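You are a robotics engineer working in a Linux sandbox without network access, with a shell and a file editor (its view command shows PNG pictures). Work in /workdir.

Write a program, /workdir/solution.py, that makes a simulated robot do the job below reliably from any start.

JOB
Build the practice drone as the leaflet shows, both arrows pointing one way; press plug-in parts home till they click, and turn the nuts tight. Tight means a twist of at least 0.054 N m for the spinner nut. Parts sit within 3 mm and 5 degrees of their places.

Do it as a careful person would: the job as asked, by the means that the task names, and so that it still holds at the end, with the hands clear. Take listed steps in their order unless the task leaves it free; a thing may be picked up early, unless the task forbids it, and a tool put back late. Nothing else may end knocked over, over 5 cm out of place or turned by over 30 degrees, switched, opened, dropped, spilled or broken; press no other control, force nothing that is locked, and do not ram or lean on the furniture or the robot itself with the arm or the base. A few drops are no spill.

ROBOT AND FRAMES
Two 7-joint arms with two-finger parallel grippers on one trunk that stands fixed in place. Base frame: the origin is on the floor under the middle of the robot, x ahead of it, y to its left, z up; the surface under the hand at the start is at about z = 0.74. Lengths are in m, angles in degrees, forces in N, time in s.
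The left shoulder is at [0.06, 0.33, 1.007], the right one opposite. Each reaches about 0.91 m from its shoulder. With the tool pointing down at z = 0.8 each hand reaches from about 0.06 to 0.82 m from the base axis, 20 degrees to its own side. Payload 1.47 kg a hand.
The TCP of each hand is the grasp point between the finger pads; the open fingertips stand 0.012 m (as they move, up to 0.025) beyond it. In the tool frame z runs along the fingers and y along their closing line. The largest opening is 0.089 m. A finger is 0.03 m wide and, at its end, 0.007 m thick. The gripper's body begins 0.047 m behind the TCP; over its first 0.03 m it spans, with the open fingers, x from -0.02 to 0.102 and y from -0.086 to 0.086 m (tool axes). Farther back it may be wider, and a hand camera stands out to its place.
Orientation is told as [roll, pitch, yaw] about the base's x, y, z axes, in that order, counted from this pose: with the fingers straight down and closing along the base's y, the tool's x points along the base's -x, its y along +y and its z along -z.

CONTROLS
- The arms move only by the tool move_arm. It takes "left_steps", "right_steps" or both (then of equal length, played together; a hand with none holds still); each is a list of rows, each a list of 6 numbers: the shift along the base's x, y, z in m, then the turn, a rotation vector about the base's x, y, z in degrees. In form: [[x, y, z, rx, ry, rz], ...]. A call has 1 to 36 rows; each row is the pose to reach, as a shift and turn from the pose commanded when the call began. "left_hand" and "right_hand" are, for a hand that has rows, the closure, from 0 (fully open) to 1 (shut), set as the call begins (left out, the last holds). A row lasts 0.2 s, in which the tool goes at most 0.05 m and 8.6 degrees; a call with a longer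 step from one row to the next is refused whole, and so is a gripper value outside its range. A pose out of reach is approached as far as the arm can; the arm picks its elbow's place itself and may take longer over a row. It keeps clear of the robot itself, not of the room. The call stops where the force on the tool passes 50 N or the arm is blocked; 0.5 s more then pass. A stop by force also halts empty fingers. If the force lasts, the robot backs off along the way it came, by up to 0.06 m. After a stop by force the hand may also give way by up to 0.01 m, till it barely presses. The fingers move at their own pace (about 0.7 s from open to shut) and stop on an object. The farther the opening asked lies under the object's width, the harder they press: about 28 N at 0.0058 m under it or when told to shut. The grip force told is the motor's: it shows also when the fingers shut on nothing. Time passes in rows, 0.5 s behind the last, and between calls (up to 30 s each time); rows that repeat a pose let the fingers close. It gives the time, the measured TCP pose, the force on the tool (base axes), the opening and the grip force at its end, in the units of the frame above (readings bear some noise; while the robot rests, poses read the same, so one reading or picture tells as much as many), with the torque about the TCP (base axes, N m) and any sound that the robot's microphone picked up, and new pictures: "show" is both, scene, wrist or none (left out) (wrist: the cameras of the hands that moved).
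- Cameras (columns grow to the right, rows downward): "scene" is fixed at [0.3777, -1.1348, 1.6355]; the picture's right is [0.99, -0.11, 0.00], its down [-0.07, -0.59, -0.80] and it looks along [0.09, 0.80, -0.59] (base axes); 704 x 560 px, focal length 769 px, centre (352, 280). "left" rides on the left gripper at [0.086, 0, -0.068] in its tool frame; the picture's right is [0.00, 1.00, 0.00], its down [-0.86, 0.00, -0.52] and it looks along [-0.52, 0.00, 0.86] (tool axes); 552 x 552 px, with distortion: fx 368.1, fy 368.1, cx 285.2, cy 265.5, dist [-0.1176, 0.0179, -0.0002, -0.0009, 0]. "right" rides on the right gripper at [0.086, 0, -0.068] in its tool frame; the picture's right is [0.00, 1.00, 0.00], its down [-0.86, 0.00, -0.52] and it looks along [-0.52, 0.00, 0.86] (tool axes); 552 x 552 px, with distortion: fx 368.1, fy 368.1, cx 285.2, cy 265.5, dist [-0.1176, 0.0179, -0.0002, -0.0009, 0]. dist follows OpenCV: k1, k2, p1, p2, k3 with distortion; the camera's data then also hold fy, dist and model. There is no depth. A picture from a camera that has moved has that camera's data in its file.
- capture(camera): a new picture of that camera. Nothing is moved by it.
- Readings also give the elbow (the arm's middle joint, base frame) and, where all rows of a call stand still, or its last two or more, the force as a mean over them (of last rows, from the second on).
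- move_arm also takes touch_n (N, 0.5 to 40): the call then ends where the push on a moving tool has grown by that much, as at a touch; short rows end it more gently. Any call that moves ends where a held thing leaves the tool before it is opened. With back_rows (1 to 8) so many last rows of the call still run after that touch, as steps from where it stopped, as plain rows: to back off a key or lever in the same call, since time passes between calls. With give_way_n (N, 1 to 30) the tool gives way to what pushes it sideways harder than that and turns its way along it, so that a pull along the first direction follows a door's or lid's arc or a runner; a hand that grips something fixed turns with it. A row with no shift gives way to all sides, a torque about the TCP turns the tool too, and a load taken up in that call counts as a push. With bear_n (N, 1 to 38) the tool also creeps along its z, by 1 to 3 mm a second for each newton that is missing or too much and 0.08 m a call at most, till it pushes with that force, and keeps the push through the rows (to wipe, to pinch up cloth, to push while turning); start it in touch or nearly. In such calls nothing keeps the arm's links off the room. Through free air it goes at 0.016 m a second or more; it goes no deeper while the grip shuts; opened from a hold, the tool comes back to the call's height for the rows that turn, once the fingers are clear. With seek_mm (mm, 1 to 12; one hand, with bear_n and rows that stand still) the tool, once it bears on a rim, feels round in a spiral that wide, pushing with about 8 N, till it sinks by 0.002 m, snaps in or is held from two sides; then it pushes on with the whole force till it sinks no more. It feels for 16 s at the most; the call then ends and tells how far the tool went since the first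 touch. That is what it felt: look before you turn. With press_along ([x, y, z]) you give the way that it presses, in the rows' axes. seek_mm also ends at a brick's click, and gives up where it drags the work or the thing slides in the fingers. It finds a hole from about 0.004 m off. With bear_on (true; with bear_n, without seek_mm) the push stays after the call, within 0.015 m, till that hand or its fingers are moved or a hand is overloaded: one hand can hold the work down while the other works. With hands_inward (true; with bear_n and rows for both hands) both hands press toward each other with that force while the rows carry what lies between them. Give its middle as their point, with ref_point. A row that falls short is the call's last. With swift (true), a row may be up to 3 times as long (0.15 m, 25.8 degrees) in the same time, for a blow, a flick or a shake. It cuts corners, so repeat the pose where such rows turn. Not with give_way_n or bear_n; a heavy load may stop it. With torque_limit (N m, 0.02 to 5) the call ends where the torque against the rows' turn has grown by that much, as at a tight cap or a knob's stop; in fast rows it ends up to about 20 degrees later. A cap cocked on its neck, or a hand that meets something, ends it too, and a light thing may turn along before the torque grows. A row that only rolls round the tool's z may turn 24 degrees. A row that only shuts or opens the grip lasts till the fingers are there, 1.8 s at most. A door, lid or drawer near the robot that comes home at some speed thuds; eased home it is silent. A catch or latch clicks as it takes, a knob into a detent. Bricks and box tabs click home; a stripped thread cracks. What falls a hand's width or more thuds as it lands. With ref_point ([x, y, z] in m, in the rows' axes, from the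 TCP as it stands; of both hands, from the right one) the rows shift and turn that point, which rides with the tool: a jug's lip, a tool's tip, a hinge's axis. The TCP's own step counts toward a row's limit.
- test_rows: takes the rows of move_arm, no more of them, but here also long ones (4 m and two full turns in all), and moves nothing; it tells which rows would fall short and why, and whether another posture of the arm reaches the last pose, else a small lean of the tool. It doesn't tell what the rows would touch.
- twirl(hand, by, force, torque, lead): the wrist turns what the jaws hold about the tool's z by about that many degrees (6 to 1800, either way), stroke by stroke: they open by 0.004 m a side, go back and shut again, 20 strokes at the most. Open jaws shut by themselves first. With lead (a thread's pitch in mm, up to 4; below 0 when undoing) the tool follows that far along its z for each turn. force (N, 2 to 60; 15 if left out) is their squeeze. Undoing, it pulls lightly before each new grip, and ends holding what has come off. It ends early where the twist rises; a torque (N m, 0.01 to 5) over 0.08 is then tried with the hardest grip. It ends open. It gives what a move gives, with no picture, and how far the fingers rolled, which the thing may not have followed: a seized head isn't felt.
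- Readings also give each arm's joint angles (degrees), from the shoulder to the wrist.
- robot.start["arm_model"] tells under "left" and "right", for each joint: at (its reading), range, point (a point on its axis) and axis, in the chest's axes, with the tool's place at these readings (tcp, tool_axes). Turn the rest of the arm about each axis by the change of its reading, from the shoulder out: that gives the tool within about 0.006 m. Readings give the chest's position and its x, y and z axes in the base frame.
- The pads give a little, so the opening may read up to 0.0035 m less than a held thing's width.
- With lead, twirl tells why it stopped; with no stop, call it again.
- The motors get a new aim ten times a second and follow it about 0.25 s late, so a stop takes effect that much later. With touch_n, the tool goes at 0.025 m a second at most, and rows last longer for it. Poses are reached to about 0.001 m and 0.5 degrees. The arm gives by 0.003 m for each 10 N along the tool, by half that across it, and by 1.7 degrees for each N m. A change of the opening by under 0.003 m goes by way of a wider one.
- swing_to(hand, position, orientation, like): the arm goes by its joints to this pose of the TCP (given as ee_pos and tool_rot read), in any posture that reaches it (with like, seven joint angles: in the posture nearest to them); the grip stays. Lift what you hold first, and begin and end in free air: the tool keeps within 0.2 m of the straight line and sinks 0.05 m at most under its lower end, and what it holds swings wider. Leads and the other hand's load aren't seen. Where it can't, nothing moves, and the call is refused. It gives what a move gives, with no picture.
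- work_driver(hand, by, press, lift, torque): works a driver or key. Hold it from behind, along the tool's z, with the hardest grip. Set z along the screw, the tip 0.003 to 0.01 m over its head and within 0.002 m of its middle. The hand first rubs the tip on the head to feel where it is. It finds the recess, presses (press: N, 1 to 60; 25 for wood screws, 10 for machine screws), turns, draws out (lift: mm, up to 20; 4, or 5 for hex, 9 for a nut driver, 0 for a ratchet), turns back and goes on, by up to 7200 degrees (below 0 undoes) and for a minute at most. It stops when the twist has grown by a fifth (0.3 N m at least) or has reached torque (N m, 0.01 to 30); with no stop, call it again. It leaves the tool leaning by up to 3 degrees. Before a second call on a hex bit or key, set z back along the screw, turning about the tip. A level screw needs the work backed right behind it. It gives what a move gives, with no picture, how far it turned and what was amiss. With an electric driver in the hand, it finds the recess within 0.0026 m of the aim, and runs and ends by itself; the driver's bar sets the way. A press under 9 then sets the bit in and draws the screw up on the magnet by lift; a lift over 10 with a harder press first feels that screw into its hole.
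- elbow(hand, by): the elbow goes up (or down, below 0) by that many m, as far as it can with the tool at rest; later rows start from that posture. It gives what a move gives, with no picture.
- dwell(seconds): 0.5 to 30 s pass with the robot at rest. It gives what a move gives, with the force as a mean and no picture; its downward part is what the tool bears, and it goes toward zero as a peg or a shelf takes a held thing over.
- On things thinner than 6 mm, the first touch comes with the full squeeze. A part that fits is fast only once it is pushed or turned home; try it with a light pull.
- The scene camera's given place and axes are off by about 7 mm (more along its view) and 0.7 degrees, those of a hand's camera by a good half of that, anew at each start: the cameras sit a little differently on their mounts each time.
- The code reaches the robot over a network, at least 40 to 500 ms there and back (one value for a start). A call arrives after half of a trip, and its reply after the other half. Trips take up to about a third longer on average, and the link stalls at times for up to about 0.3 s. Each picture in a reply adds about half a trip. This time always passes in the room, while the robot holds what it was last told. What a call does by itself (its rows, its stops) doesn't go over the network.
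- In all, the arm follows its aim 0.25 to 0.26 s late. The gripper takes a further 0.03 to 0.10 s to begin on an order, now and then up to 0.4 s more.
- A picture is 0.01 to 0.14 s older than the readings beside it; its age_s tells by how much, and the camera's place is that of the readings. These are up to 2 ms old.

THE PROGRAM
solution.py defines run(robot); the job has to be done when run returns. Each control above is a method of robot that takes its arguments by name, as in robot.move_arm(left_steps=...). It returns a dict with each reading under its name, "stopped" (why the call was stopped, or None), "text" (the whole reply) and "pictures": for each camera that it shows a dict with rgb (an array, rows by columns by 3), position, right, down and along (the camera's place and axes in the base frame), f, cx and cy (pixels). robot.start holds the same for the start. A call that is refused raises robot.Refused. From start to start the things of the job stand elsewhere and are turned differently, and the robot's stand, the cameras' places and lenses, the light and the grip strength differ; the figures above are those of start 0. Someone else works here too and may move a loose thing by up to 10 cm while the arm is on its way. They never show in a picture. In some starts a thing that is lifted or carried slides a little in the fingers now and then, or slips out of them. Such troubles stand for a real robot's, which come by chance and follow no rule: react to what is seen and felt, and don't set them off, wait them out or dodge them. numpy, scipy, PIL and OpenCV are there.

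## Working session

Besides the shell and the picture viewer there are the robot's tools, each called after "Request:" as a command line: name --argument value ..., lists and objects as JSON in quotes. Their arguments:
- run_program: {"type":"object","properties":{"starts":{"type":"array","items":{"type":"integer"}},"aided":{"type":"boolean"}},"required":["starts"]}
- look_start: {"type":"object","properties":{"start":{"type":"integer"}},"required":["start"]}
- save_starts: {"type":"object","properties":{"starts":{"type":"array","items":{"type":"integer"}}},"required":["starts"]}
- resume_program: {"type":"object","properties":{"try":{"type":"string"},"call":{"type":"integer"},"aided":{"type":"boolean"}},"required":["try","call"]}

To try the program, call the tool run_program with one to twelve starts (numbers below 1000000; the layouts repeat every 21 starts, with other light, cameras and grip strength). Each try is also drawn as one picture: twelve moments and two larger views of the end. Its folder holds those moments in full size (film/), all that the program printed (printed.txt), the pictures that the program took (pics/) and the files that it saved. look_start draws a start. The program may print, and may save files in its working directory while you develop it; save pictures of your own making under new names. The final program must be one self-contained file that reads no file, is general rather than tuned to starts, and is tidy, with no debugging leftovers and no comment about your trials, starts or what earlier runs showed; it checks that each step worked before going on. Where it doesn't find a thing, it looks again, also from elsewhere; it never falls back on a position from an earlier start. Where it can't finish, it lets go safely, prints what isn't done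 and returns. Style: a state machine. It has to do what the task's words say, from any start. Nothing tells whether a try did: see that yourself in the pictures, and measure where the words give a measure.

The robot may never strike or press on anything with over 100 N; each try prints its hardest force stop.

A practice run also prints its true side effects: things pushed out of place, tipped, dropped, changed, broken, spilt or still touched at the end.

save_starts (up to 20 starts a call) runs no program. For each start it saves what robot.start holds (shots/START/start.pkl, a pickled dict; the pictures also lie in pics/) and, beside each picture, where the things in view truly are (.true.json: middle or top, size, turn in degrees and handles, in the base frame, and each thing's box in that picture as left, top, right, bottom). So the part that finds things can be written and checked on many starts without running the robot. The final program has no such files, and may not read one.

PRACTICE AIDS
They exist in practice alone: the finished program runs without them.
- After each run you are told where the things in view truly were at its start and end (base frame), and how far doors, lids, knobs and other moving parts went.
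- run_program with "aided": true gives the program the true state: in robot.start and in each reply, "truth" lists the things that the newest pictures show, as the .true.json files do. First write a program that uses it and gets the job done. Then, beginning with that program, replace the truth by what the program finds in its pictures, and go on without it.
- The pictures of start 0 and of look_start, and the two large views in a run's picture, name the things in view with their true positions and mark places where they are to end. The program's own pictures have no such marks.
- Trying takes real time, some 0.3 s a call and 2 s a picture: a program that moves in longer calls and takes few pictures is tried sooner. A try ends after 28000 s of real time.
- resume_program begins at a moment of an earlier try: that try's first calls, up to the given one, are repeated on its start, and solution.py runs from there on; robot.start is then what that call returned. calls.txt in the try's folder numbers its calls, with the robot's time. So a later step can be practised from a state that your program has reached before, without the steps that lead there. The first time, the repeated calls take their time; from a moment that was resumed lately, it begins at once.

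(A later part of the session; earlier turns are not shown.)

Request:
run_program --starts '[21,22,31,34]' --aided true

```text
start 21: the program ran to its end; ended at 984 s after 462 calls; force stops 0; side effects: none; picture: runs/015_start21/film.png
truly, at the start (base frame, m): practice drone frame middle [0.551, 0.032, 0.761], turned 179.0 degrees; black propeller middle [0.612, 0.5, 0.761], turned 15.0 degrees; orange propeller middle [0.639, 0.395, 0.761], turned 15.0 degrees; black propeller middle [0.626, 0.448, 0.761], turned 15.0 degrees; orange propeller middle [0.653, 0.343, 0.761], turned 15.0 degrees; red motor middle [0.35, 0.47, 0.763], turned -163.0 degrees; green motor middle [0.46, 0.542, 0.763], turned -59.0 degrees; blue motor middle [0.602, 0.261, 0.763], turned -10.0 degrees; yellow motor middle [0.399, 0.606, 0.763], turned -96.0 degrees; spinner nut middle [0.392, -0.101, 0.751], turned 153.0 degrees; spinner nut middle [0.401, 0.048, 0.751], turned -93.0 degrees; spinner nut middle [0.365, -0.371, 0.751], turned -77.0 degrees; spinner nut middle [0.475, -0.283, 0.759], turned 132.0 degrees; flight controller middle [0.409, -0.439, 0.749], turned -69.0 degrees; white canopy middle [0.736, -0.418, 0.753], turned -136.0 degrees; flight battery middle [0.604, -0.191, 0.752], turned 95.0 degrees
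truly, at the end (base frame, m): practice drone frame middle [0.551, 0.037, 0.761], turned -179.0 degrees; black propeller middle [0.443, 0.14, 0.805], turned -2.0 degrees; orange propeller middle [0.655, 0.145, 0.805], turned 1.0 degrees; black propeller middle [0.66, -0.067, 0.805], turned 8.0 degrees; orange propeller middle [0.448, -0.072, 0.805], turned 1.0 degrees; red motor middle [0.66, -0.067, 0.794], turned 125.0 degrees; green motor middle [0.448, -0.072, 0.794], turned -119.0 degrees; blue motor middle [0.443, 0.14, 0.794], turned 1.0 degrees; yellow motor middle [0.655, 0.145, 0.794], turned -179.0 degrees; spinner nut middle [0.392, -0.101, 0.751], turned 153.0 degrees; spinner nut middle [0.401, 0.048, 0.751], turned -93.0 degrees; spinner nut middle [0.365, -0.371, 0.751], turned -77.0 degrees; spinner nut middle [0.66, -0.067, 0.825], turned -87.0 degrees; white canopy middle [0.552, -0.01, 0.783], turned 1.0 degrees; flight battery middle [0.551, 0.067, 0.782], turned -179.0 degrees; antenna mast middle [0.55, 0.122, 0.802], turned -77.0 degrees
Trying again: it found no way there; nothing moved
Trying again: it found no way there; nothing moved
Fitted: flight controller
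Fitted: canopy
Fitted: battery
Fitted: red motor on the red arm
Fitted: green motor on the green arm
Fitted: blue motor on the blue arm
Fitted: yellow motor on the yellow arm
Fitted: antenna mast
Fitted: black propeller on the red arm
Fitted: black propeller on the blue arm
Fitted: orange propeller on the green arm
Fitted: orange propeller on the yellow arm
Trying again: the nut did not get tight
Trying again: there is no way to move the spinner nut
Trying again: the arm fell short
Trying again: the arm fell short
Trying again: the arm fell short
Trying again: the arm fell short
Trying again: the arm fell short
Trying again: the arm fell short
Stopped: the arm fell short. Not done: spinner nut on the red arm, spinner nut on the green arm, spinner nut on the blue arm, spinner nut on the yellow arm.
done 12/16 sim 984.2 real 799

start 22: the program ran to its end; ended at 614 s after 287 calls; force stops 0; side effects: none; picture: runs/015_start22/film.png
truly, at the start (base frame, m): practice drone frame middle [0.615, 0.173, 0.761], turned -128.0 degrees; black propeller middle [0.575, 0.578, 0.761], turned 18.0 degrees; orange propeller middle [0.609, 0.476, 0.761], turned 18.0 degrees; black propeller middle [0.592, 0.527, 0.761], turned 18.0 degrees; orange propeller middle [0.626, 0.425, 0.761], turned 18.0 degrees; red motor middle [0.533, 0.65, 0.763], turned 71.0 degrees; green motor middle [0.366, 0.51, 0.763], turned -134.0 degrees; blue motor middle [0.406, 0.294, 0.763], turned -143.0 degrees; yellow motor middle [0.474, 0.381, 0.763], turned -74.0 degrees; spinner nut middle [0.672, -0.144, 0.751], turned -83.0 degrees; spinner nut middle [0.37, -0.203, 0.759], turned 108.0 degrees; spinner nut middle [0.718, -0.364, 0.751], turned 74.0 degrees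; spinner nut middle [0.575, -0.317, 0.751], turned -26.0 degrees; flight controller middle [0.397, 0.02, 0.749], turned -35.0 degrees; white canopy middle [0.622, -0.252, 0.753], turned 11.0 degrees; flight battery middle [0.593, -0.107, 0.752], turned -151.0 degrees
truly, at the end (base frame, m): practice drone frame middle [0.616, 0.174, 0.761], turned -128.0 degrees; black propeller middle [0.575, 0.578, 0.761], turned 18.0 degrees; orange propeller middle [0.609, 0.476, 0.761], turned 18.0 degrees; black propeller middle [0.592, 0.527, 0.761], turned 18.0 degrees; orange propeller middle [0.626, 0.425, 0.761], turned 18.0 degrees; red motor middle [0.533, 0.65, 0.763], turned 71.0 degrees; green motor middle [0.366, 0.51, 0.763], turned -134.0 degrees; blue motor middle [0.406, 0.294, 0.763], turned -143.0 degrees; yellow motor middle [0.474, 0.381, 0.763], turned -74.0 degrees; spinner nut middle [0.672, -0.144, 0.751], turned -83.0 degrees; spinner nut middle [0.37, -0.203, 0.759], turned 108.0 degrees; spinner nut middle [0.718, -0.364, 0.751], turned 74.0 degrees; spinner nut middle [0.575, -0.317, 0.751], turned -26.0 degrees; white canopy middle [0.653, 0.145, 0.783], turned 52.0 degrees; flight battery middle [0.592, 0.192, 0.782], turned -129.0 degrees; antenna mast middle [0.408, -0.334, 0.77], turned -174.0 degrees
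Trying again: it found no way there; nothing moved
Trying again: it found no way there; nothing moved
Fitted: flight controller
Fitted: canopy
Fitted: battery
Trying again: the frame can't be gripped
Trying again: the frame can't be gripped
Trying again: the frame can't be gripped
Trying again: the frame can't be gripped
Trying again: the frame can't be gripped
Trying again: the frame can't be gripped
Trying again: the frame can't be gripped
Trying again: the frame can't be gripped
Stopped: the frame can't be gripped. Not done: red motor on the red arm, green motor on the green arm, blue motor on the blue arm, yellow motor on the yellow arm, antenna mast, black propeller on the red arm, black propeller on the blue arm, orange propeller on the green arm, orange propeller on the yellow arm, spinner nut on the red arm, spinner nut on the green arm, spinner nut on the blue arm, spinner nut on the yellow arm.
done 3/16 sim 613.9 real 472

start 31: the program ran to its end; ended at 1160 s after 493 calls; force stops 0; side effects: none; picture: runs/015_start31/film.png
truly, at the start (base frame, m): practice drone frame middle [0.584, 0.188, 0.761], turned 76.0 degrees; black propeller middle [0.651, 0.547, 0.761], turned -16.0 degrees; orange propeller middle [0.622, 0.443, 0.761], turned -16.0 degrees; black propeller middle [0.636, 0.495, 0.761], turned -16.0 degrees; orange propeller middle [0.607, 0.391, 0.761], turned -16.0 degrees; red motor middle [0.352, 0.49, 0.754], turned -87.0 degrees; green motor middle [0.385, 0.634, 0.763], turned 114.0 degrees; blue motor middle [0.497, 0.651, 0.763], turned 67.0 degrees; yellow motor middle [0.384, 0.549, 0.771], turned -161.0 degrees; spinner nut middle [0.573, -0.275, 0.751], turned -12.0 degrees; spinner nut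 middle [0.361, -0.17, 0.751], turned 154.0 degrees; spinner nut middle [0.64, -0.083, 0.751], turned -91.0 degrees; spinner nut middle [0.605, -0.146, 0.751], turned -131.0 degrees; flight controller middle [0.499, -0.023, 0.749], turned 72.0 degrees; white canopy middle [0.578, -0.054, 0.753], turned 96.0 degrees; flight battery middle [0.716, -0.006, 0.752], turned 99.0 degrees
truly, at the end (base frame, m): practice drone frame middle [0.583, 0.187, 0.761], turned 76.0 degrees; black propeller middle [0.711, 0.265, 0.805], turned 76.0 degrees; orange propeller middle [0.505, 0.316, 0.805], turned 76.0 degrees; black propeller middle [0.455, 0.109, 0.806], turned -105.0 degrees; orange propeller middle [0.66, 0.06, 0.805], turned -103.0 degrees; red motor middle [0.455, 0.11, 0.795], turned 14.0 degrees; green motor middle [0.505, 0.316, 0.794], turned 77.0 degrees; blue motor middle [0.711, 0.265, 0.794], turned 76.0 degrees; yellow motor middle [0.661, 0.059, 0.794], turned 137.0 degrees; spinner nut middle [0.573, -0.275, 0.751], turned -12.0 degrees; spinner nut middle [0.455, 0.11, 0.822], turned -165.0 degrees; spinner nut middle [0.64, -0.083, 0.751], turned -91.0 degrees; spinner nut middle [0.605, -0.146, 0.751], turned -131.0 degrees; white canopy middle [0.537, 0.199, 0.783], turned 76.0 degrees; flight battery middle [0.612, 0.18, 0.782], turned 77.0 degrees; antenna mast middle [0.666, 0.167, 0.802], turned 127.0 degrees
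Trying again: it found no way there; nothing moved
Trying again: it found no way there; nothing moved
Trying again: it found no way there; nothing moved
Fitted: flight controller
Fitted: canopy
Fitted: battery
Fitted: red motor on the red arm
Fitted: green motor on the green arm
Fitted: blue motor on the blue arm
Fitted: yellow motor on the yellow arm
Fitted: antenna mast
Fitted: black propeller on the red arm
Fitted: black propeller on the blue arm
Fitted: orange propeller on the green arm
Fitted: orange propeller on the yellow arm
Fitted: spinner nut on the red arm
Trying again: the arm fell short
Trying again: the arm fell short
Trying again: the arm fell short
Trying again: the arm fell short
Trying again: the arm fell short
Trying again: the arm fell short
Trying again: the arm fell short
Trying again: the arm fell short
Stopped: the arm fell short. Not done: spinner nut on the green arm, spinner nut on the blue arm, spinner nut on the yellow arm.
done 13/16 sim 1159.7 real 1007

start 34: the program ran to its end; ended at 1540 s after 690 calls; force stops 0; side effects: none; picture: runs/015_start34/film.png
truly, at the start (base frame, m): practice drone frame middle [0.542, 0.01, 0.761], turned -147.0 degrees; black propeller middle [0.747, 0.423, 0.761], turned -24.0 degrees; orange propeller middle [0.704, 0.324, 0.761], turned -24.0 degrees; black propeller middle [0.725, 0.374, 0.761], turned -24.0 degrees; orange propeller middle [0.682, 0.275, 0.761], turned -24.0 degrees; red motor middle [0.54, 0.233, 0.763], turned -173.0 degrees; green motor middle [0.542, 0.312, 0.763], turned -124.0 degrees; blue motor middle [0.418, 0.375, 0.763], turned 18.0 degrees; yellow motor middle [0.535, 0.547, 0.763], turned 85.0 degrees; spinner nut middle [0.815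, -0.195, 0.751], turned 99.0 degrees; spinner nut middle [0.706, -0.353, 0.751], turned -7.0 degrees; spinner nut middle [0.592, -0.46, 0.751], turned 141.0 degrees; spinner nut middle [0.526, -0.469, 0.751], turned -171.0 degrees; flight controller middle [0.774, -0.145, 0.749], turned -56.0 degrees; white canopy middle [0.606, -0.315, 0.753], turned 151.0 degrees; flight battery middle [0.706, -0.229, 0.752], turned -87.0 degrees
truly, at the end (base frame, m): practice drone frame middle [0.543, 0.008, 0.761], turned -148.0 degrees; black propeller middle [0.396, 0.041, 0.805], turned 33.0 degrees; orange propeller middle [0.576, 0.154, 0.805], turned 33.0 degrees; black propeller middle [0.69, -0.025, 0.805], turned 36.0 degrees; orange propeller middle [0.511, -0.138, 0.805], turned 31.0 degrees; red motor middle [0.689, -0.025, 0.794], turned 156.0 degrees; green motor middle [0.51, -0.138, 0.794], turned -148.0 degrees; blue motor middle [0.397, 0.041, 0.794], turned -28.0 degrees; yellow motor middle [0.576, 0.155, 0.794], turned 32.0 degrees; spinner nut middle [0.815, -0.195, 0.751], turned 99.0 degrees; spinner nut middle [0.706, -0.353, 0.751], turned -7.0 degrees; spinner nut middle [0.689, -0.025, 0.825], turned 75.0 degrees; spinner nut middle [0.526, -0.469, 0.751], turned -171.0 degrees; white canopy middle [0.568, -0.031, 0.783], turned -148.0 degrees; flight battery middle [0.527, 0.034, 0.782], turned 32.0 degrees; antenna mast middle [0.497, 0.081, 0.802], turned -100.0 degrees
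Trying again: it found no way there; nothing moved
Trying again: it found no way there; nothing moved
Fitted: flight controller
Trying again: the canopy has shifted in the fingers
Trying again: the canopy has shifted in the fingers
Trying again: the canopy has shifted in the fingers
Trying again: the canopy has shifted in the fingers
Fitted: canopy
Fitted: battery
Fitted: red motor on the red arm
Fitted: green motor on the green arm
Fitted: blue motor on the blue arm
Fitted: yellow motor on the yellow arm
Fitted: antenna mast
Fitted: black propeller on the red arm
Fitted: black propeller on the blue arm
Fitted: orange propeller on the green arm
Trying again: the frame can't be gripped
Fitted: orange propeller on the yellow arm
Trying again: the nut did not get tight
Trying again: there is no way to move the spinner nut
Trying again: there is no way to move the spinner nut
Trying again: there is no way to move the spinner nut
Trying again: there is no way to move the spinner nut
Trying again: there is no way to move the spinner nut
Trying again: there is no way to move the spinner nut
Trying again: there is no way to move the spinner nut
Stopped: there is no way to move the spinner nut. Not done: spinner nut on the red arm, spinner nut on the green arm, spinner nut on the blue arm, spinner nut on the yellow arm.
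done 12/16 sim 1539.7 real 1228
```

```bash
cd /workdir; grep -B1 REFUSED runs/015_start21/trace.txt runs/015_start31/trace.txt | cut -c1-200; grep -A28 "^grasp \[spinner" runs/015_start21/trace.txt | head -75| cut -c1-330; grep -A12 "^screw" runs/015_start{21,31,34}/trace.txt -h | cut -c1-400
```

```text
runs/015_start21/trace.txt-  8 13.7 l move_1 {'show': 'wrist'} [681.8 310.  317.4] y-0.2 t31.0 F[0.3 0.8 0.5] w88.8 J3,7=[0. 4.]   
runs/015_start21/trace.txt:  9 REFUSED swing_to it found no way there; nothing moved
--
runs/015_start21/trace.txt-  17 25.3 r move_1 {'show': 'wrist'} [ 682.  -289.6  316.9] y0.1 t30.9 F[ 0.6 -0.6  0. ] w88.8 J3,7=[3. 7.]   
runs/015_start21/trace.txt:  18 REFUSED swing_to it found no way there; nothing moved
--
runs/015_start31/trace.txt-  8 13.2 l move_1 {'show': 'wrist'} [682.  309.5 316.8] y-0.0 t31.0 F[-0.7  0.4 -0.1] w88.7 J3,7=[3. 4.]   
runs/015_start31/trace.txt:  9 REFUSED swing_to it found no way there; nothing moved
--
runs/015_start31/trace.txt-  17 24.9 r move_1 {'show': 'wrist'} [ 681.9 -289.9  317.3] y-0.2 t30.7 F[-1.  -0.2  0.6] w88.8 J3,7=[1. 6.]   
runs/015_start31/trace.txt:  18 REFUSED swing_to it found no way there; nothing moved
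--
runs/015_start31/trace.txt-  26 38.7 l move_1 {'show': 'wrist'} [682.1 269.6 317.5] y-0.2 t31.1 F[ 0.7  0.5 -0.7] w88.7 J3,7=[ 2. 10.]   
runs/015_start31/trace.txt:  27 REFUSED swing_to it found no way there; nothing moved
grasp [spinner nut] real 698
  410 873.3 r move_14 {'hand': 0.68} [ 475.4 -284.6   92.7] y8.8 t0.2 F[ 0.1 -0.3  0.6] w27.7 J3,7=[36. -0.]   
  411 875.4 r move_7 {'hand': 0.68} [ 475.1 -284.7   71.1] y8.8 t0.2 F[0.4 0.4 0. ] w27.7 J3,7=[35.  2.]   
  412 876.2 r move_1 {'show': 'wrist'} [ 475.2 -284.7   71.4] y8.8 t0.1 F[-0.2 -0.5 -0.5] w27.7 J3,7=[35.  2.]   
     fit/grasp 0.97 n39 d[-0.  0.  0.][ 0.  0. -0.]
  413 877.2 r move_1  [ 474.7 -282.6   71.1] y9.3 t0.3 F[-0.5  0.  -0.1] w27.7 J3,7=[35.  3.]   
  414 880.2 r move_12 {'touch_n': 5} [ 475.1 -282.9   34.8] y9.3 t0.3 F[-0.2 -0.1 -0.5] w27.7 J3,7=[32.  8.]   
  415 881.1 r move_1  [ 475.1 -283.    34.9] y9.3 t0.3 F[-0.3 -0.7 -0.3] w27.7 J3,7=[32.  8.]   
  416 882.7 r move_4 {'hand': 1.0} [ 475.2 -283.    34.9] y9.3 t0.3 F[-0.1  0.2  0.5] w15.7 J3,7=[32.  8.]   
  417 883.5 r move_1 {'show': 'wrist'} [ 475.2 -283.    34.9] y9.3 t0.3 F[ 0.1  0.2 -0.6] w15.7 J3,7=[32.  8.]   
     fit/grasp 0.94 n32 d[-1.2  0.1  0. ][0.  0.  0.3]
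  418 885.9 r move_8  [ 473.9 -282.5   66.8] y9.3 t0.3 F[-0.3 -0.2  1.3] w15.7 J3,7=[34.  3.]   
carry [spinner nut] real 709
  419 886.7 r move_1 {'show': 'wrist'} [ 473.9 -282.4   66.6] y9.3 t0.3 F[-0.6  0.6  0.3] w15.7 J3,7=[34.  3.]   
     fit/track_held 0.97 n32 d[-0. -0.  0.][-0.  0. -0.]
     fit/track_held 1.00 n31 d[-0.1  0.1 -0. ][ 0.3 -0.  -0.6]
  420 889.7 r move_11  [ 474.7 -282.3  127.8] y9.3 t0.3 F[ 0.3  0.1 -0.3] w15.7 J3,7=[35. -4.]   
  421 894.1 r move_19  [656.6 -71.1 128. ] y30.5 t0.2 F[0.2 0.  0.4] w15.7 J3,7=[34.  6.]   
line_up [spinner nut] real 717
  422 895.0 r move_1 {'show': 'wrist'} [656.5 -71.2 128.3] y30.5 t0.2 F[ 0.4  0.2 -0.3] w15.7 J3,7=[34.  6.]   
     fit/track_held 0.91 n32 d[-0. -0.  0.][-0. -0. -0.]
     fit/track_held 0.88 n34 d[-0.1  0.1 -0. ][0.8 0.1 0.7]
     fit/track_frame 0.82 n255 d[ 0.1 -0.3  0. ][0.  0.  0.1]
screw [spinner nut] real 720
  423 897.0 r move_6  [658.3 -68.8 111.7] y30.6 t0.2 F[0.1 0.4 0.1] w15.7 J3,7=[34.  7.]   
  424 900.0 r move_11 {'touch_n': 3} [659.  -69.2 103.7] y30.6 t0.2 F[-0.9  0.1  0.6] w15.7 J3,7=[34.  7.]  stopped in row 11 (right hand): the force on the tool changed by as much as was asked; the commanded pose now lies on the row's line, as far along as the tool got {'stopped in row 11 (right hand)': "the force on the tool c
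  425 901.7 r move_3 {'bear_n': 8, 'seek_mm': 2} [660.  -68.7 103. ] y30.6 t0.2 F[-0.6 -0.3  0. ] w15.7 J3,7=[33.  7.]  stopped in row 3 (right hand): it sank and bears again, or is held from two sides; the commanded pose is now the measured one {'the right tool went since the first touch': [0.0009, 0.0006, -0.0005], 'stopped in
  426 917.4 r twirl {'by': 900, 'force': 20, 'torque': 0.08, 'lead': 0.8} [659.3 -67.1 102.1] y-38.7 t0.3 F[-0.1 -0.3 -0.2] w15.8 J3,7=[13. 68.] ['pop'] it has come off its thread and is still held {'heard': 'pop', 'fingers rolled': 250.0, 'strokes': 3}
  427 918.8 r move_3 {'hand': 0.73} [659.3 -67.1 102.1] y-38.7 t0.3 F[0.9 0.  0.2] w24.9 J3,7=[13. 68.]   
screw [spinner nut] real 720
  423 897.0 r move_6  [658.3 -68.8 111.7] y30.6 t0.2 F[0.1 0.4 0.1] w15.7 J3,7=[34.  7.]   
  424 900.0 r move_11 {'touch_n': 3} [659.  -69.2 103.7] y30.6 t0.2 F[-0.9  0.1  0.6] w15.7 J3,7=[34.  7.]  stopped in row 11 (right hand): the force on the tool changed by as much as was asked; the commanded pose now lies on the row's line, as far along as the tool got {'stopped in row 11 (right hand)': "the force on the tool changed by as much as was asked; the commanded pose now lies on the row
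  425 901.7 r move_3 {'bear_n': 8, 'seek_mm': 2} [660.  -68.7 103. ] y30.6 t0.2 F[-0.6 -0.3  0. ] w15.7 J3,7=[33.  7.]  stopped in row 3 (right hand): it sank and bears again, or is held from two sides; the commanded pose is now the measured one {'the right tool went since the first touch': [0.0009, 0.0006, -0.0005], 'stopped in row 3 (right hand)': 'it sank and bears again, or is held from two si
  426 917.4 r twirl {'by': 900, 'force': 20, 'torque': 0.08, 'lead': 0.8} [659.3 -67.1 102.1] y-38.7 t0.3 F[-0.1 -0.3 -0.2] w15.8 J3,7=[13. 68.] ['pop'] it has come off its thread and is still held {'heard': 'pop', 'fingers rolled': 250.0, 'strokes': 3}
  427 918.8 r move_3 {'hand': 0.73} [659.3 -67.1 102.1] y-38.7 t0.3 F[0.9 0.  0.2] w24.9 J3,7=[13. 68.]   
  428 921.5 r move_10  [658.8 -67.4 153.1] y-38.7 t0.4 F[-0.5  0.8  0.1] w24.9 J3,7=[13. 67.]   
## Trying again: the nut did not get tight
recover [spinner nut] real 755
  429 922.3 r move_1  [658.7 -67.5 152.9] y-38.7 t0.3 F[-0.6 -0.5  1.1] w24.9 J3,7=[13. 67.]   
  430 923.7 r move_3 {'hand': 0.62} [658.7 -67.5 152.9] y-38.7 t0.3 F[ 0.2 -0.6 -0.2] w33.6 J3,7=[13. 67.]   
  431 926.4 r move_10  [658.9 -66.4 201.6] y-38.7 t0.4 F[ 0.4 -0.3 -0.2] w33.6 J3,7=[13. 66.]   
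  432 929.2 r move_11 {'hand': 0.0} [610.2 -45.1 241.2] y-53.4 t0.2 F[-0.8  0.9 -0.3] w88.4 J3,7=[12. 84.]   
--
screw [spinner nut] real 756
  452 945.9 r move_6  [454.6 110.1 109. ] y46.3 t3.7 F[-0.5  0.2 -0.2] w16.5 J3,7=[45. 19.]   
  453 948.7 r move_11 {'touch_n': 3} [455.  110.7 101. ] y46.3 t3.6 F[ 0.2 -0.9  1.7] w16.5 J3,7=[45. 19.] ['pop']  {'heard': 'pop'}
  454 1006.2 r twirl {'by': 900, 'force': 20, 'torque': 0.08, 'lead': 0.8} [457.9 110.3 101.1] y45.3 t4.0 F[ 0.5  0.5 -0.1] w24.7 J3,7=[23. 10.]   {'fingers rolled': 900.0, 'strokes': 7}
  455 1063.6 r twirl {'by': 900, 'force': 20, 'torque': 0.08, 'lead': 0.8} [458.9 110.1 100.9] y44.5 t4.1 F[-0.1  0.1  0. ] w24.7 J3,7=[18.  8.]   {'fingers rolled': 900.0, 'strokes': 7}
  456 1097.7 r twirl {'by': 900, 'force': 20, 'torque': 0.08, 'lead': 0.8} [459.3 111.  100.6] y81.5 t4.5 F[-0.1  0.5 -0.4] w24.7 J3,7=[ 24. -26.]  the twist at the wrist rose to the torque asked for {'fingers rolled': 369.0, 'strokes': 5}
  457 1098.9 r move_3 {'hand': 0.73} [459.3 111.  100.6] y81.4 t4.5 F[ 0.7 -1.  -0.1] w24.7 J3,7=[ 24. -26.]   
  458 1101.6 r move_10  [459.3 111.2 150.8] y81.5 t4.5 F[ 0.  -0.4 -0.1] w24.7 J3,7=[ 25. -27.]   
check [spinner nut] real 962
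  459 1102.4 r move_1 {'show': 'wrist'} [459.3 111.1 150.3] y81.5 t4.5 F[ 0.6 -0.4  0.4] w24.7 J3,7=[ 25. -27.]   
     fit/track_frame 0.85 n207 d[ 1.4 -0.   0. ][0.  0.  0.1]
     fit/seen_at_seat 0.88 n34 d[-0.   0.   1.5][0.  0.  1.9]
## Fitted: spinner nut on the red arm
--
screw [spinner nut] real 976
  575 1231.7 r move_6  [690.6 -24.  111.4] y32.4 t0.1 F[ 0.7 -0.7  0.5] w15.9 J3,7=[26.  2.]   
  576 1235.0 r move_11 {'touch_n': 3} [690.  -24.1 101.8] y32.4 t0.1 F[ 0.3 -0.2  0.4] w15.9 J3,7=[26.  2.]  stopped in row 11 (right hand): the force on the tool changed by as much as was asked; the commanded pose now lies on the row's line, as far along as the tool got {'stopped in row 11 (right hand)': "the force on the tool changed by as much as was asked; the commanded pose now lies on the ro
  577 1240.9 r twirl {'by': 900, 'force': 20, 'torque': 0.08, 'lead': 0.8} [689.3 -25.  101.7] y-74.1 t0.1 F[0.2 1.4 0.7] w15.9 J3,7=[  7. 102.] ['pop'] it has come off its thread and is still held {'heard': 'pop', 'fingers rolled': 106.0, 'strokes': 2}
  578 1242.4 r move_3 {'hand': 0.73} [689.3 -25.  101.7] y-74.1 t0.1 F[ 0.4 -0.6  1. ] w24.1 J3,7=[  8. 102.]   
  579 1245.0 r move_10  [690.2 -25.7 152.2] y-74.1 t0.1 F[-0.9  0.4 -0.7] w24.1 J3,7=[  7. 102.]   
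## Trying again: the nut did not get tight
recover [spinner nut] real 1001
  580 1245.9 r move_1  [690.2 -25.7 152. ] y-74.1 t0.1 F[ 0.5 -0.5  0.4] w24.1 J3,7=[  7. 102.]   
  581 1247.4 r move_3 {'hand': 0.63} [690.2 -25.7 152. ] y-74.1 t0.1 F[-0.3  0.6  0. ] w33.1 J3,7=[  7. 102.]   
  582 1250.1 r move_10  [688.9 -24.2 201.3] y-74.1 t0.2 F[ 0.  -1.   0.4] w33.1 J3,7=[  7. 101.]   
  583 1253.8 r move_15 {'hand': 0.0} [551.7 -92.1 239.6] y-84.9 t0.1 F[0.5 0.9 0.4] w88.5 J3,7=[  7. 112.]   
  584 1254.7 r move_1 {'show': 'wrist'} [552.2 -91.2 240. ] y-84.9 t0.1 F[-0.6  0.5  0.6] w88.5 J3,7=[  7. 112.]   
```

```bash
cd /workdir && grep -h -B3 -m2 "fell short" runs/015_start{21,31}/trace.txt | cut -c1-200; grep -h -c "pop" runs/015_start*/trace.txt; grep -h -A6 "^insert" runs/015_start31/trace.txt | grep -v "move_[0-9]*  \[" | cut -c1-200 | head -50
```

```text
  442 956.6 r move_3 {'hand': 0.04} [ 360.3 -122.9  138.4] y34.4 t30.9 F[-0.3  0.6 -0.3] w85.6 J3,7=[ 31. 125.]   
  443 959.3 r move_10  [ 360.7 -122.8  188.1] y34.4 t30.9 F[-0.1  0.4 -0.9] w85.6 J3,7=[ 37. 133.]   
  444 962.9 r move_20 {'hand': 0.0} [494.  -81.3 216.6] y-12.2 t14.4 F[ 0.2  0.6 -0.8] w88.5 J3,7=[ 71. 175.]   
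## Trying again: the arm fell short
--
  445 963.8 r move_1  [494.  -81.2 217.3] y-12.2 t14.5 F[-0.6 -1.   0.2] w88.5 J3,7=[ 71. 175.]   
  446 965.0 r move_3 {'hand': 0.04} [494.  -81.2 217.3] y-12.2 t14.5 F[-0.1 -0.1  0.2] w85.7 J3,7=[ 71. 175.]   
  447 966.6 r move_10  [494.  -83.6 234. ] y-11.7 t14.6 F[1.  0.2 0.1] w85.7 J3,7=[ 71. 175.]   
## Trying again: the arm fell short
--
     plan fit direct=True left cost 6 lean 0 w16 from [640.7 -82.9   0. ] y-44.9 t0.0 to [505.2 316.   69.5] y-13.9 t0.0 0.1s
grasp [spinner nut] real 983
  469 1130.5 l move_15 {'hand': 0.68} [612.6 -63.4 131.9] y-34.5 t25.8 F[-0.7 -0.2 -0.2] w27.7 J3,7=[100. 162.]   
## Trying again: the arm fell short
--
  470 1131.4 l move_1  [612.6 -63.7 132.3] y-34.5 t25.8 F[-0.1  0.4 -0.2] w27.7 J3,7=[100. 162.]   
  471 1132.8 l move_3 {'hand': 0.59} [612.6 -63.7 132.2] y-34.5 t25.8 F[ 0.4 -0.6  0.5] w35.6 J3,7=[100. 162.]   
  472 1134.2 l move_10  [611.1 -62.3 141.8] y-34.5 t25.8 F[ 0.1 -0.8 -0.6] w35.6 J3,7=[ 95. 162.]   
## Trying again: the arm fell short
1
0
1
1
insert [flight controller] real 215
  110 228.0 l move_17 {'touch_n': 7} [537.  199.5  63.5] y-13.7 t1.2 F[-2.2  1.5  0.8] w36.0 J3,7=[29. 12.] ['snap'] stopped in row 17 (left hand): the force on the tool changed by as much as was aske
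  112 230.3 l move_3 {'hand': 0.5} [536.9 199.8  63.8] y-13.6 t1.8 F[-0.3  0.7 -0.9] w44.0 J3,7=[29. 12.]   
check [flight controller] real 226
--
insert [canopy] real 260
  134 278.7 l move_17 {'touch_n': 7} [537.2 199.4  59.5] y-13.5 t0.1 F[-0.6  0.2  0.8] w48.4 J3,7=[24. 11.] ['snap'] stopped in row 17 (left hand): the force on the tool changed by as much as was aske
  136 281.0 l move_3 {'hand': 0.36} [537.2 199.4  59.5] y-14.0 t0.1 F[ 0.4  0.3 -0.9] w56.6 J3,7=[24. 11.]   
check [canopy] real 267
--
insert [battery] real 291
  158 326.7 l move_17 {'touch_n': 7} [608.3 181.9  71.9] y-13.6 t10.0 F[ 0.7  1.  -1. ] w34.9 J3,7=[27. 17.]  stopped in row 13 (left hand): the force on the tool changed by as much as was asked; the 
  159 333.7 l move_3 {'bear_n': 12, 'seek_mm': 3} [608.1 182.1  65.9] y-13.4 t10.2 F[-0.3  0.2  1.5] w34.9 J3,7=[26. 17.] ['snap'] stopped in row 3 (left hand): it sank and bears again, or is held fro
  161 336.0 l move_3 {'hand': 0.52} [608.1 182.1  65.9] y-13.4 t10.2 F[ 0.  -0.1  0.5] w43.4 J3,7=[26. 17.]   
--
insert [red motor] real 385
  214 458.1 l move_17 {'touch_n': 7} [455.3 109.2  66.1] y-43.7 t0.1 F[-0.3  0.  -0.1] w27.5 J3,7=[  4. -13.] ['snap'] stopped in row 17 (left hand): the force on the tool changed by as much as was as
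  216 460.4 l move_3 {'hand': 0.59} [455.4 109.2  66.2] y-43.7 t0.1 F[-0.3  0.5 -0.1] w36.5 J3,7=[  4. -13.]   
check [red motor] real 396
--
insert [green motor] real 429
  239 510.9 l move_17 {'touch_n': 7} [505.8 316.2  66.1] y1.1 t0.4 F[ 0.5  0.2 -0.2] w28.0 J3,7=[-22.  -2.] ['snap'] stopped in row 17 (left hand): the force on the tool changed by as much as was aske
  241 513.2 l move_3 {'hand': 0.59} [505.8 316.2  66. ] y1.1 t0.4 F[-0.5 -0.4  0.3] w36.5 J3,7=[-22.  -2.]   
check [green motor] real 436
--
insert [blue motor] real 464
  264 562.4 l move_17 {'touch_n': 7} [710.6 265.   70.5] y31.8 t0.2 F[-0.3  0.1 -0.4] w27.4 J3,7=[-20.  28.]  stopped in row 15 (left hand): the force on the tool changed by as much as was asked; the 
  265 565.1 l move_3 {'bear_n': 12, 'seek_mm': 3} [709.4 265.1  66. ] y31.9 t0.2 F[ 0.7  0.9 -0.2] w27.4 J3,7=[-20.  29.] ['snap'] stopped in row 3 (left hand): it sank and bears again, or is held fro
  267 567.4 l move_3 {'hand': 0.59} [709.4 265.1  66. ] y31.9 t0.2 F[ 0.1 -0.2 -0.2] w36.5 J3,7=[-20.  29.]   
--
insert [yellow motor] real 505
  292 623.6 l move_17 {'touch_n': 7} [660.   59.2  70.6] y-28.0 t2.6 F[-0.4  0.3  0.3] w27.9 J3,7=[-9. -7.]  stopped in row 16 (left hand): the force on the tool changed by as much as was asked; the c
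  293 626.5 l move_3 {'bear_n': 12, 'seek_mm': 3} [659.1  59.4  65.7] y-27.9 t2.6 F[0.5 0.5 0.7] w27.5 J3,7=[-9. -7.] ['snap'] stopped in row 3 (left hand): it sank and bears again, or is held from tw
  295 628.8 l move_3 {'hand': 0.59} [659.1  59.4  65.7] y-27.9 t2.6 F[ 0.6 -0.6 -0.1] w36.5 J3,7=[-9. -7.]   
--
insert [antenna mast] real 538
  316 676.4 l move_17 {'touch_n': 7} [665.4 166.5 101.4] y-13.9 t0.3 F[-0.7  1.3  0.6] w37.7 J3,7=[-12.  -4.] ['snap'] stopped in row 17 (left hand): the force on the tool changed by as much as was as
  318 678.6 l move_3 {'hand': 0.48} [665.5 166.3 101.6] y-13.9 t0.0 F[-0.1 -0.5  0. ] w46.5 J3,7=[-12.  -4.]   
check [antenna mast] real 545
--
insert [black propeller] real 578
  344 732.2 l move_15 {'touch_n': 3} [451.2 111.1  89.2] y-104.3 t4.7 F[1.  0.4 0. ] w16.2 J3,7=[ 11. -73.]  stopped in row 15 (left hand): the force on the tool changed by as much as was asked; the c
  346 734.5 l move_3 {'hand': 0.73} [451.2 111.1  89.2] y-104.3 t4.7 F[-0.3 -0.2  0. ] w24.8 J3,7=[ 11. -73.]   
check [black propeller] real 587
--
insert [black propeller] real 614
  370 782.4 l move_15 {'touch_n': 3} [710.9 264.1 101.9] y75.8 t0.1 F[ 0.5  0.5 -0.2] w16.0 J3,7=[-19.  74.]  stopped in row 8 (left hand): the force on the tool changed by as much as was asked; the c
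  371 785.5 l move_3 {'bear_n': 12, 'seek_mm': 3} [709.7 264.2  86.9] y75.7 t0.2 F[-0.5  0.3  1.1] w16.0 J3,7=[-19.  73.]  stopped in row 3 (left hand): it sank and bears again, or is held from two si
  373 787.8 l move_3 {'hand': 0.73} [709.8 264.1  86.9] y75.7 t0.3 F[-0.5 -0.2 -0.5] w24.1 J3,7=[-19.  73.]   
--
```

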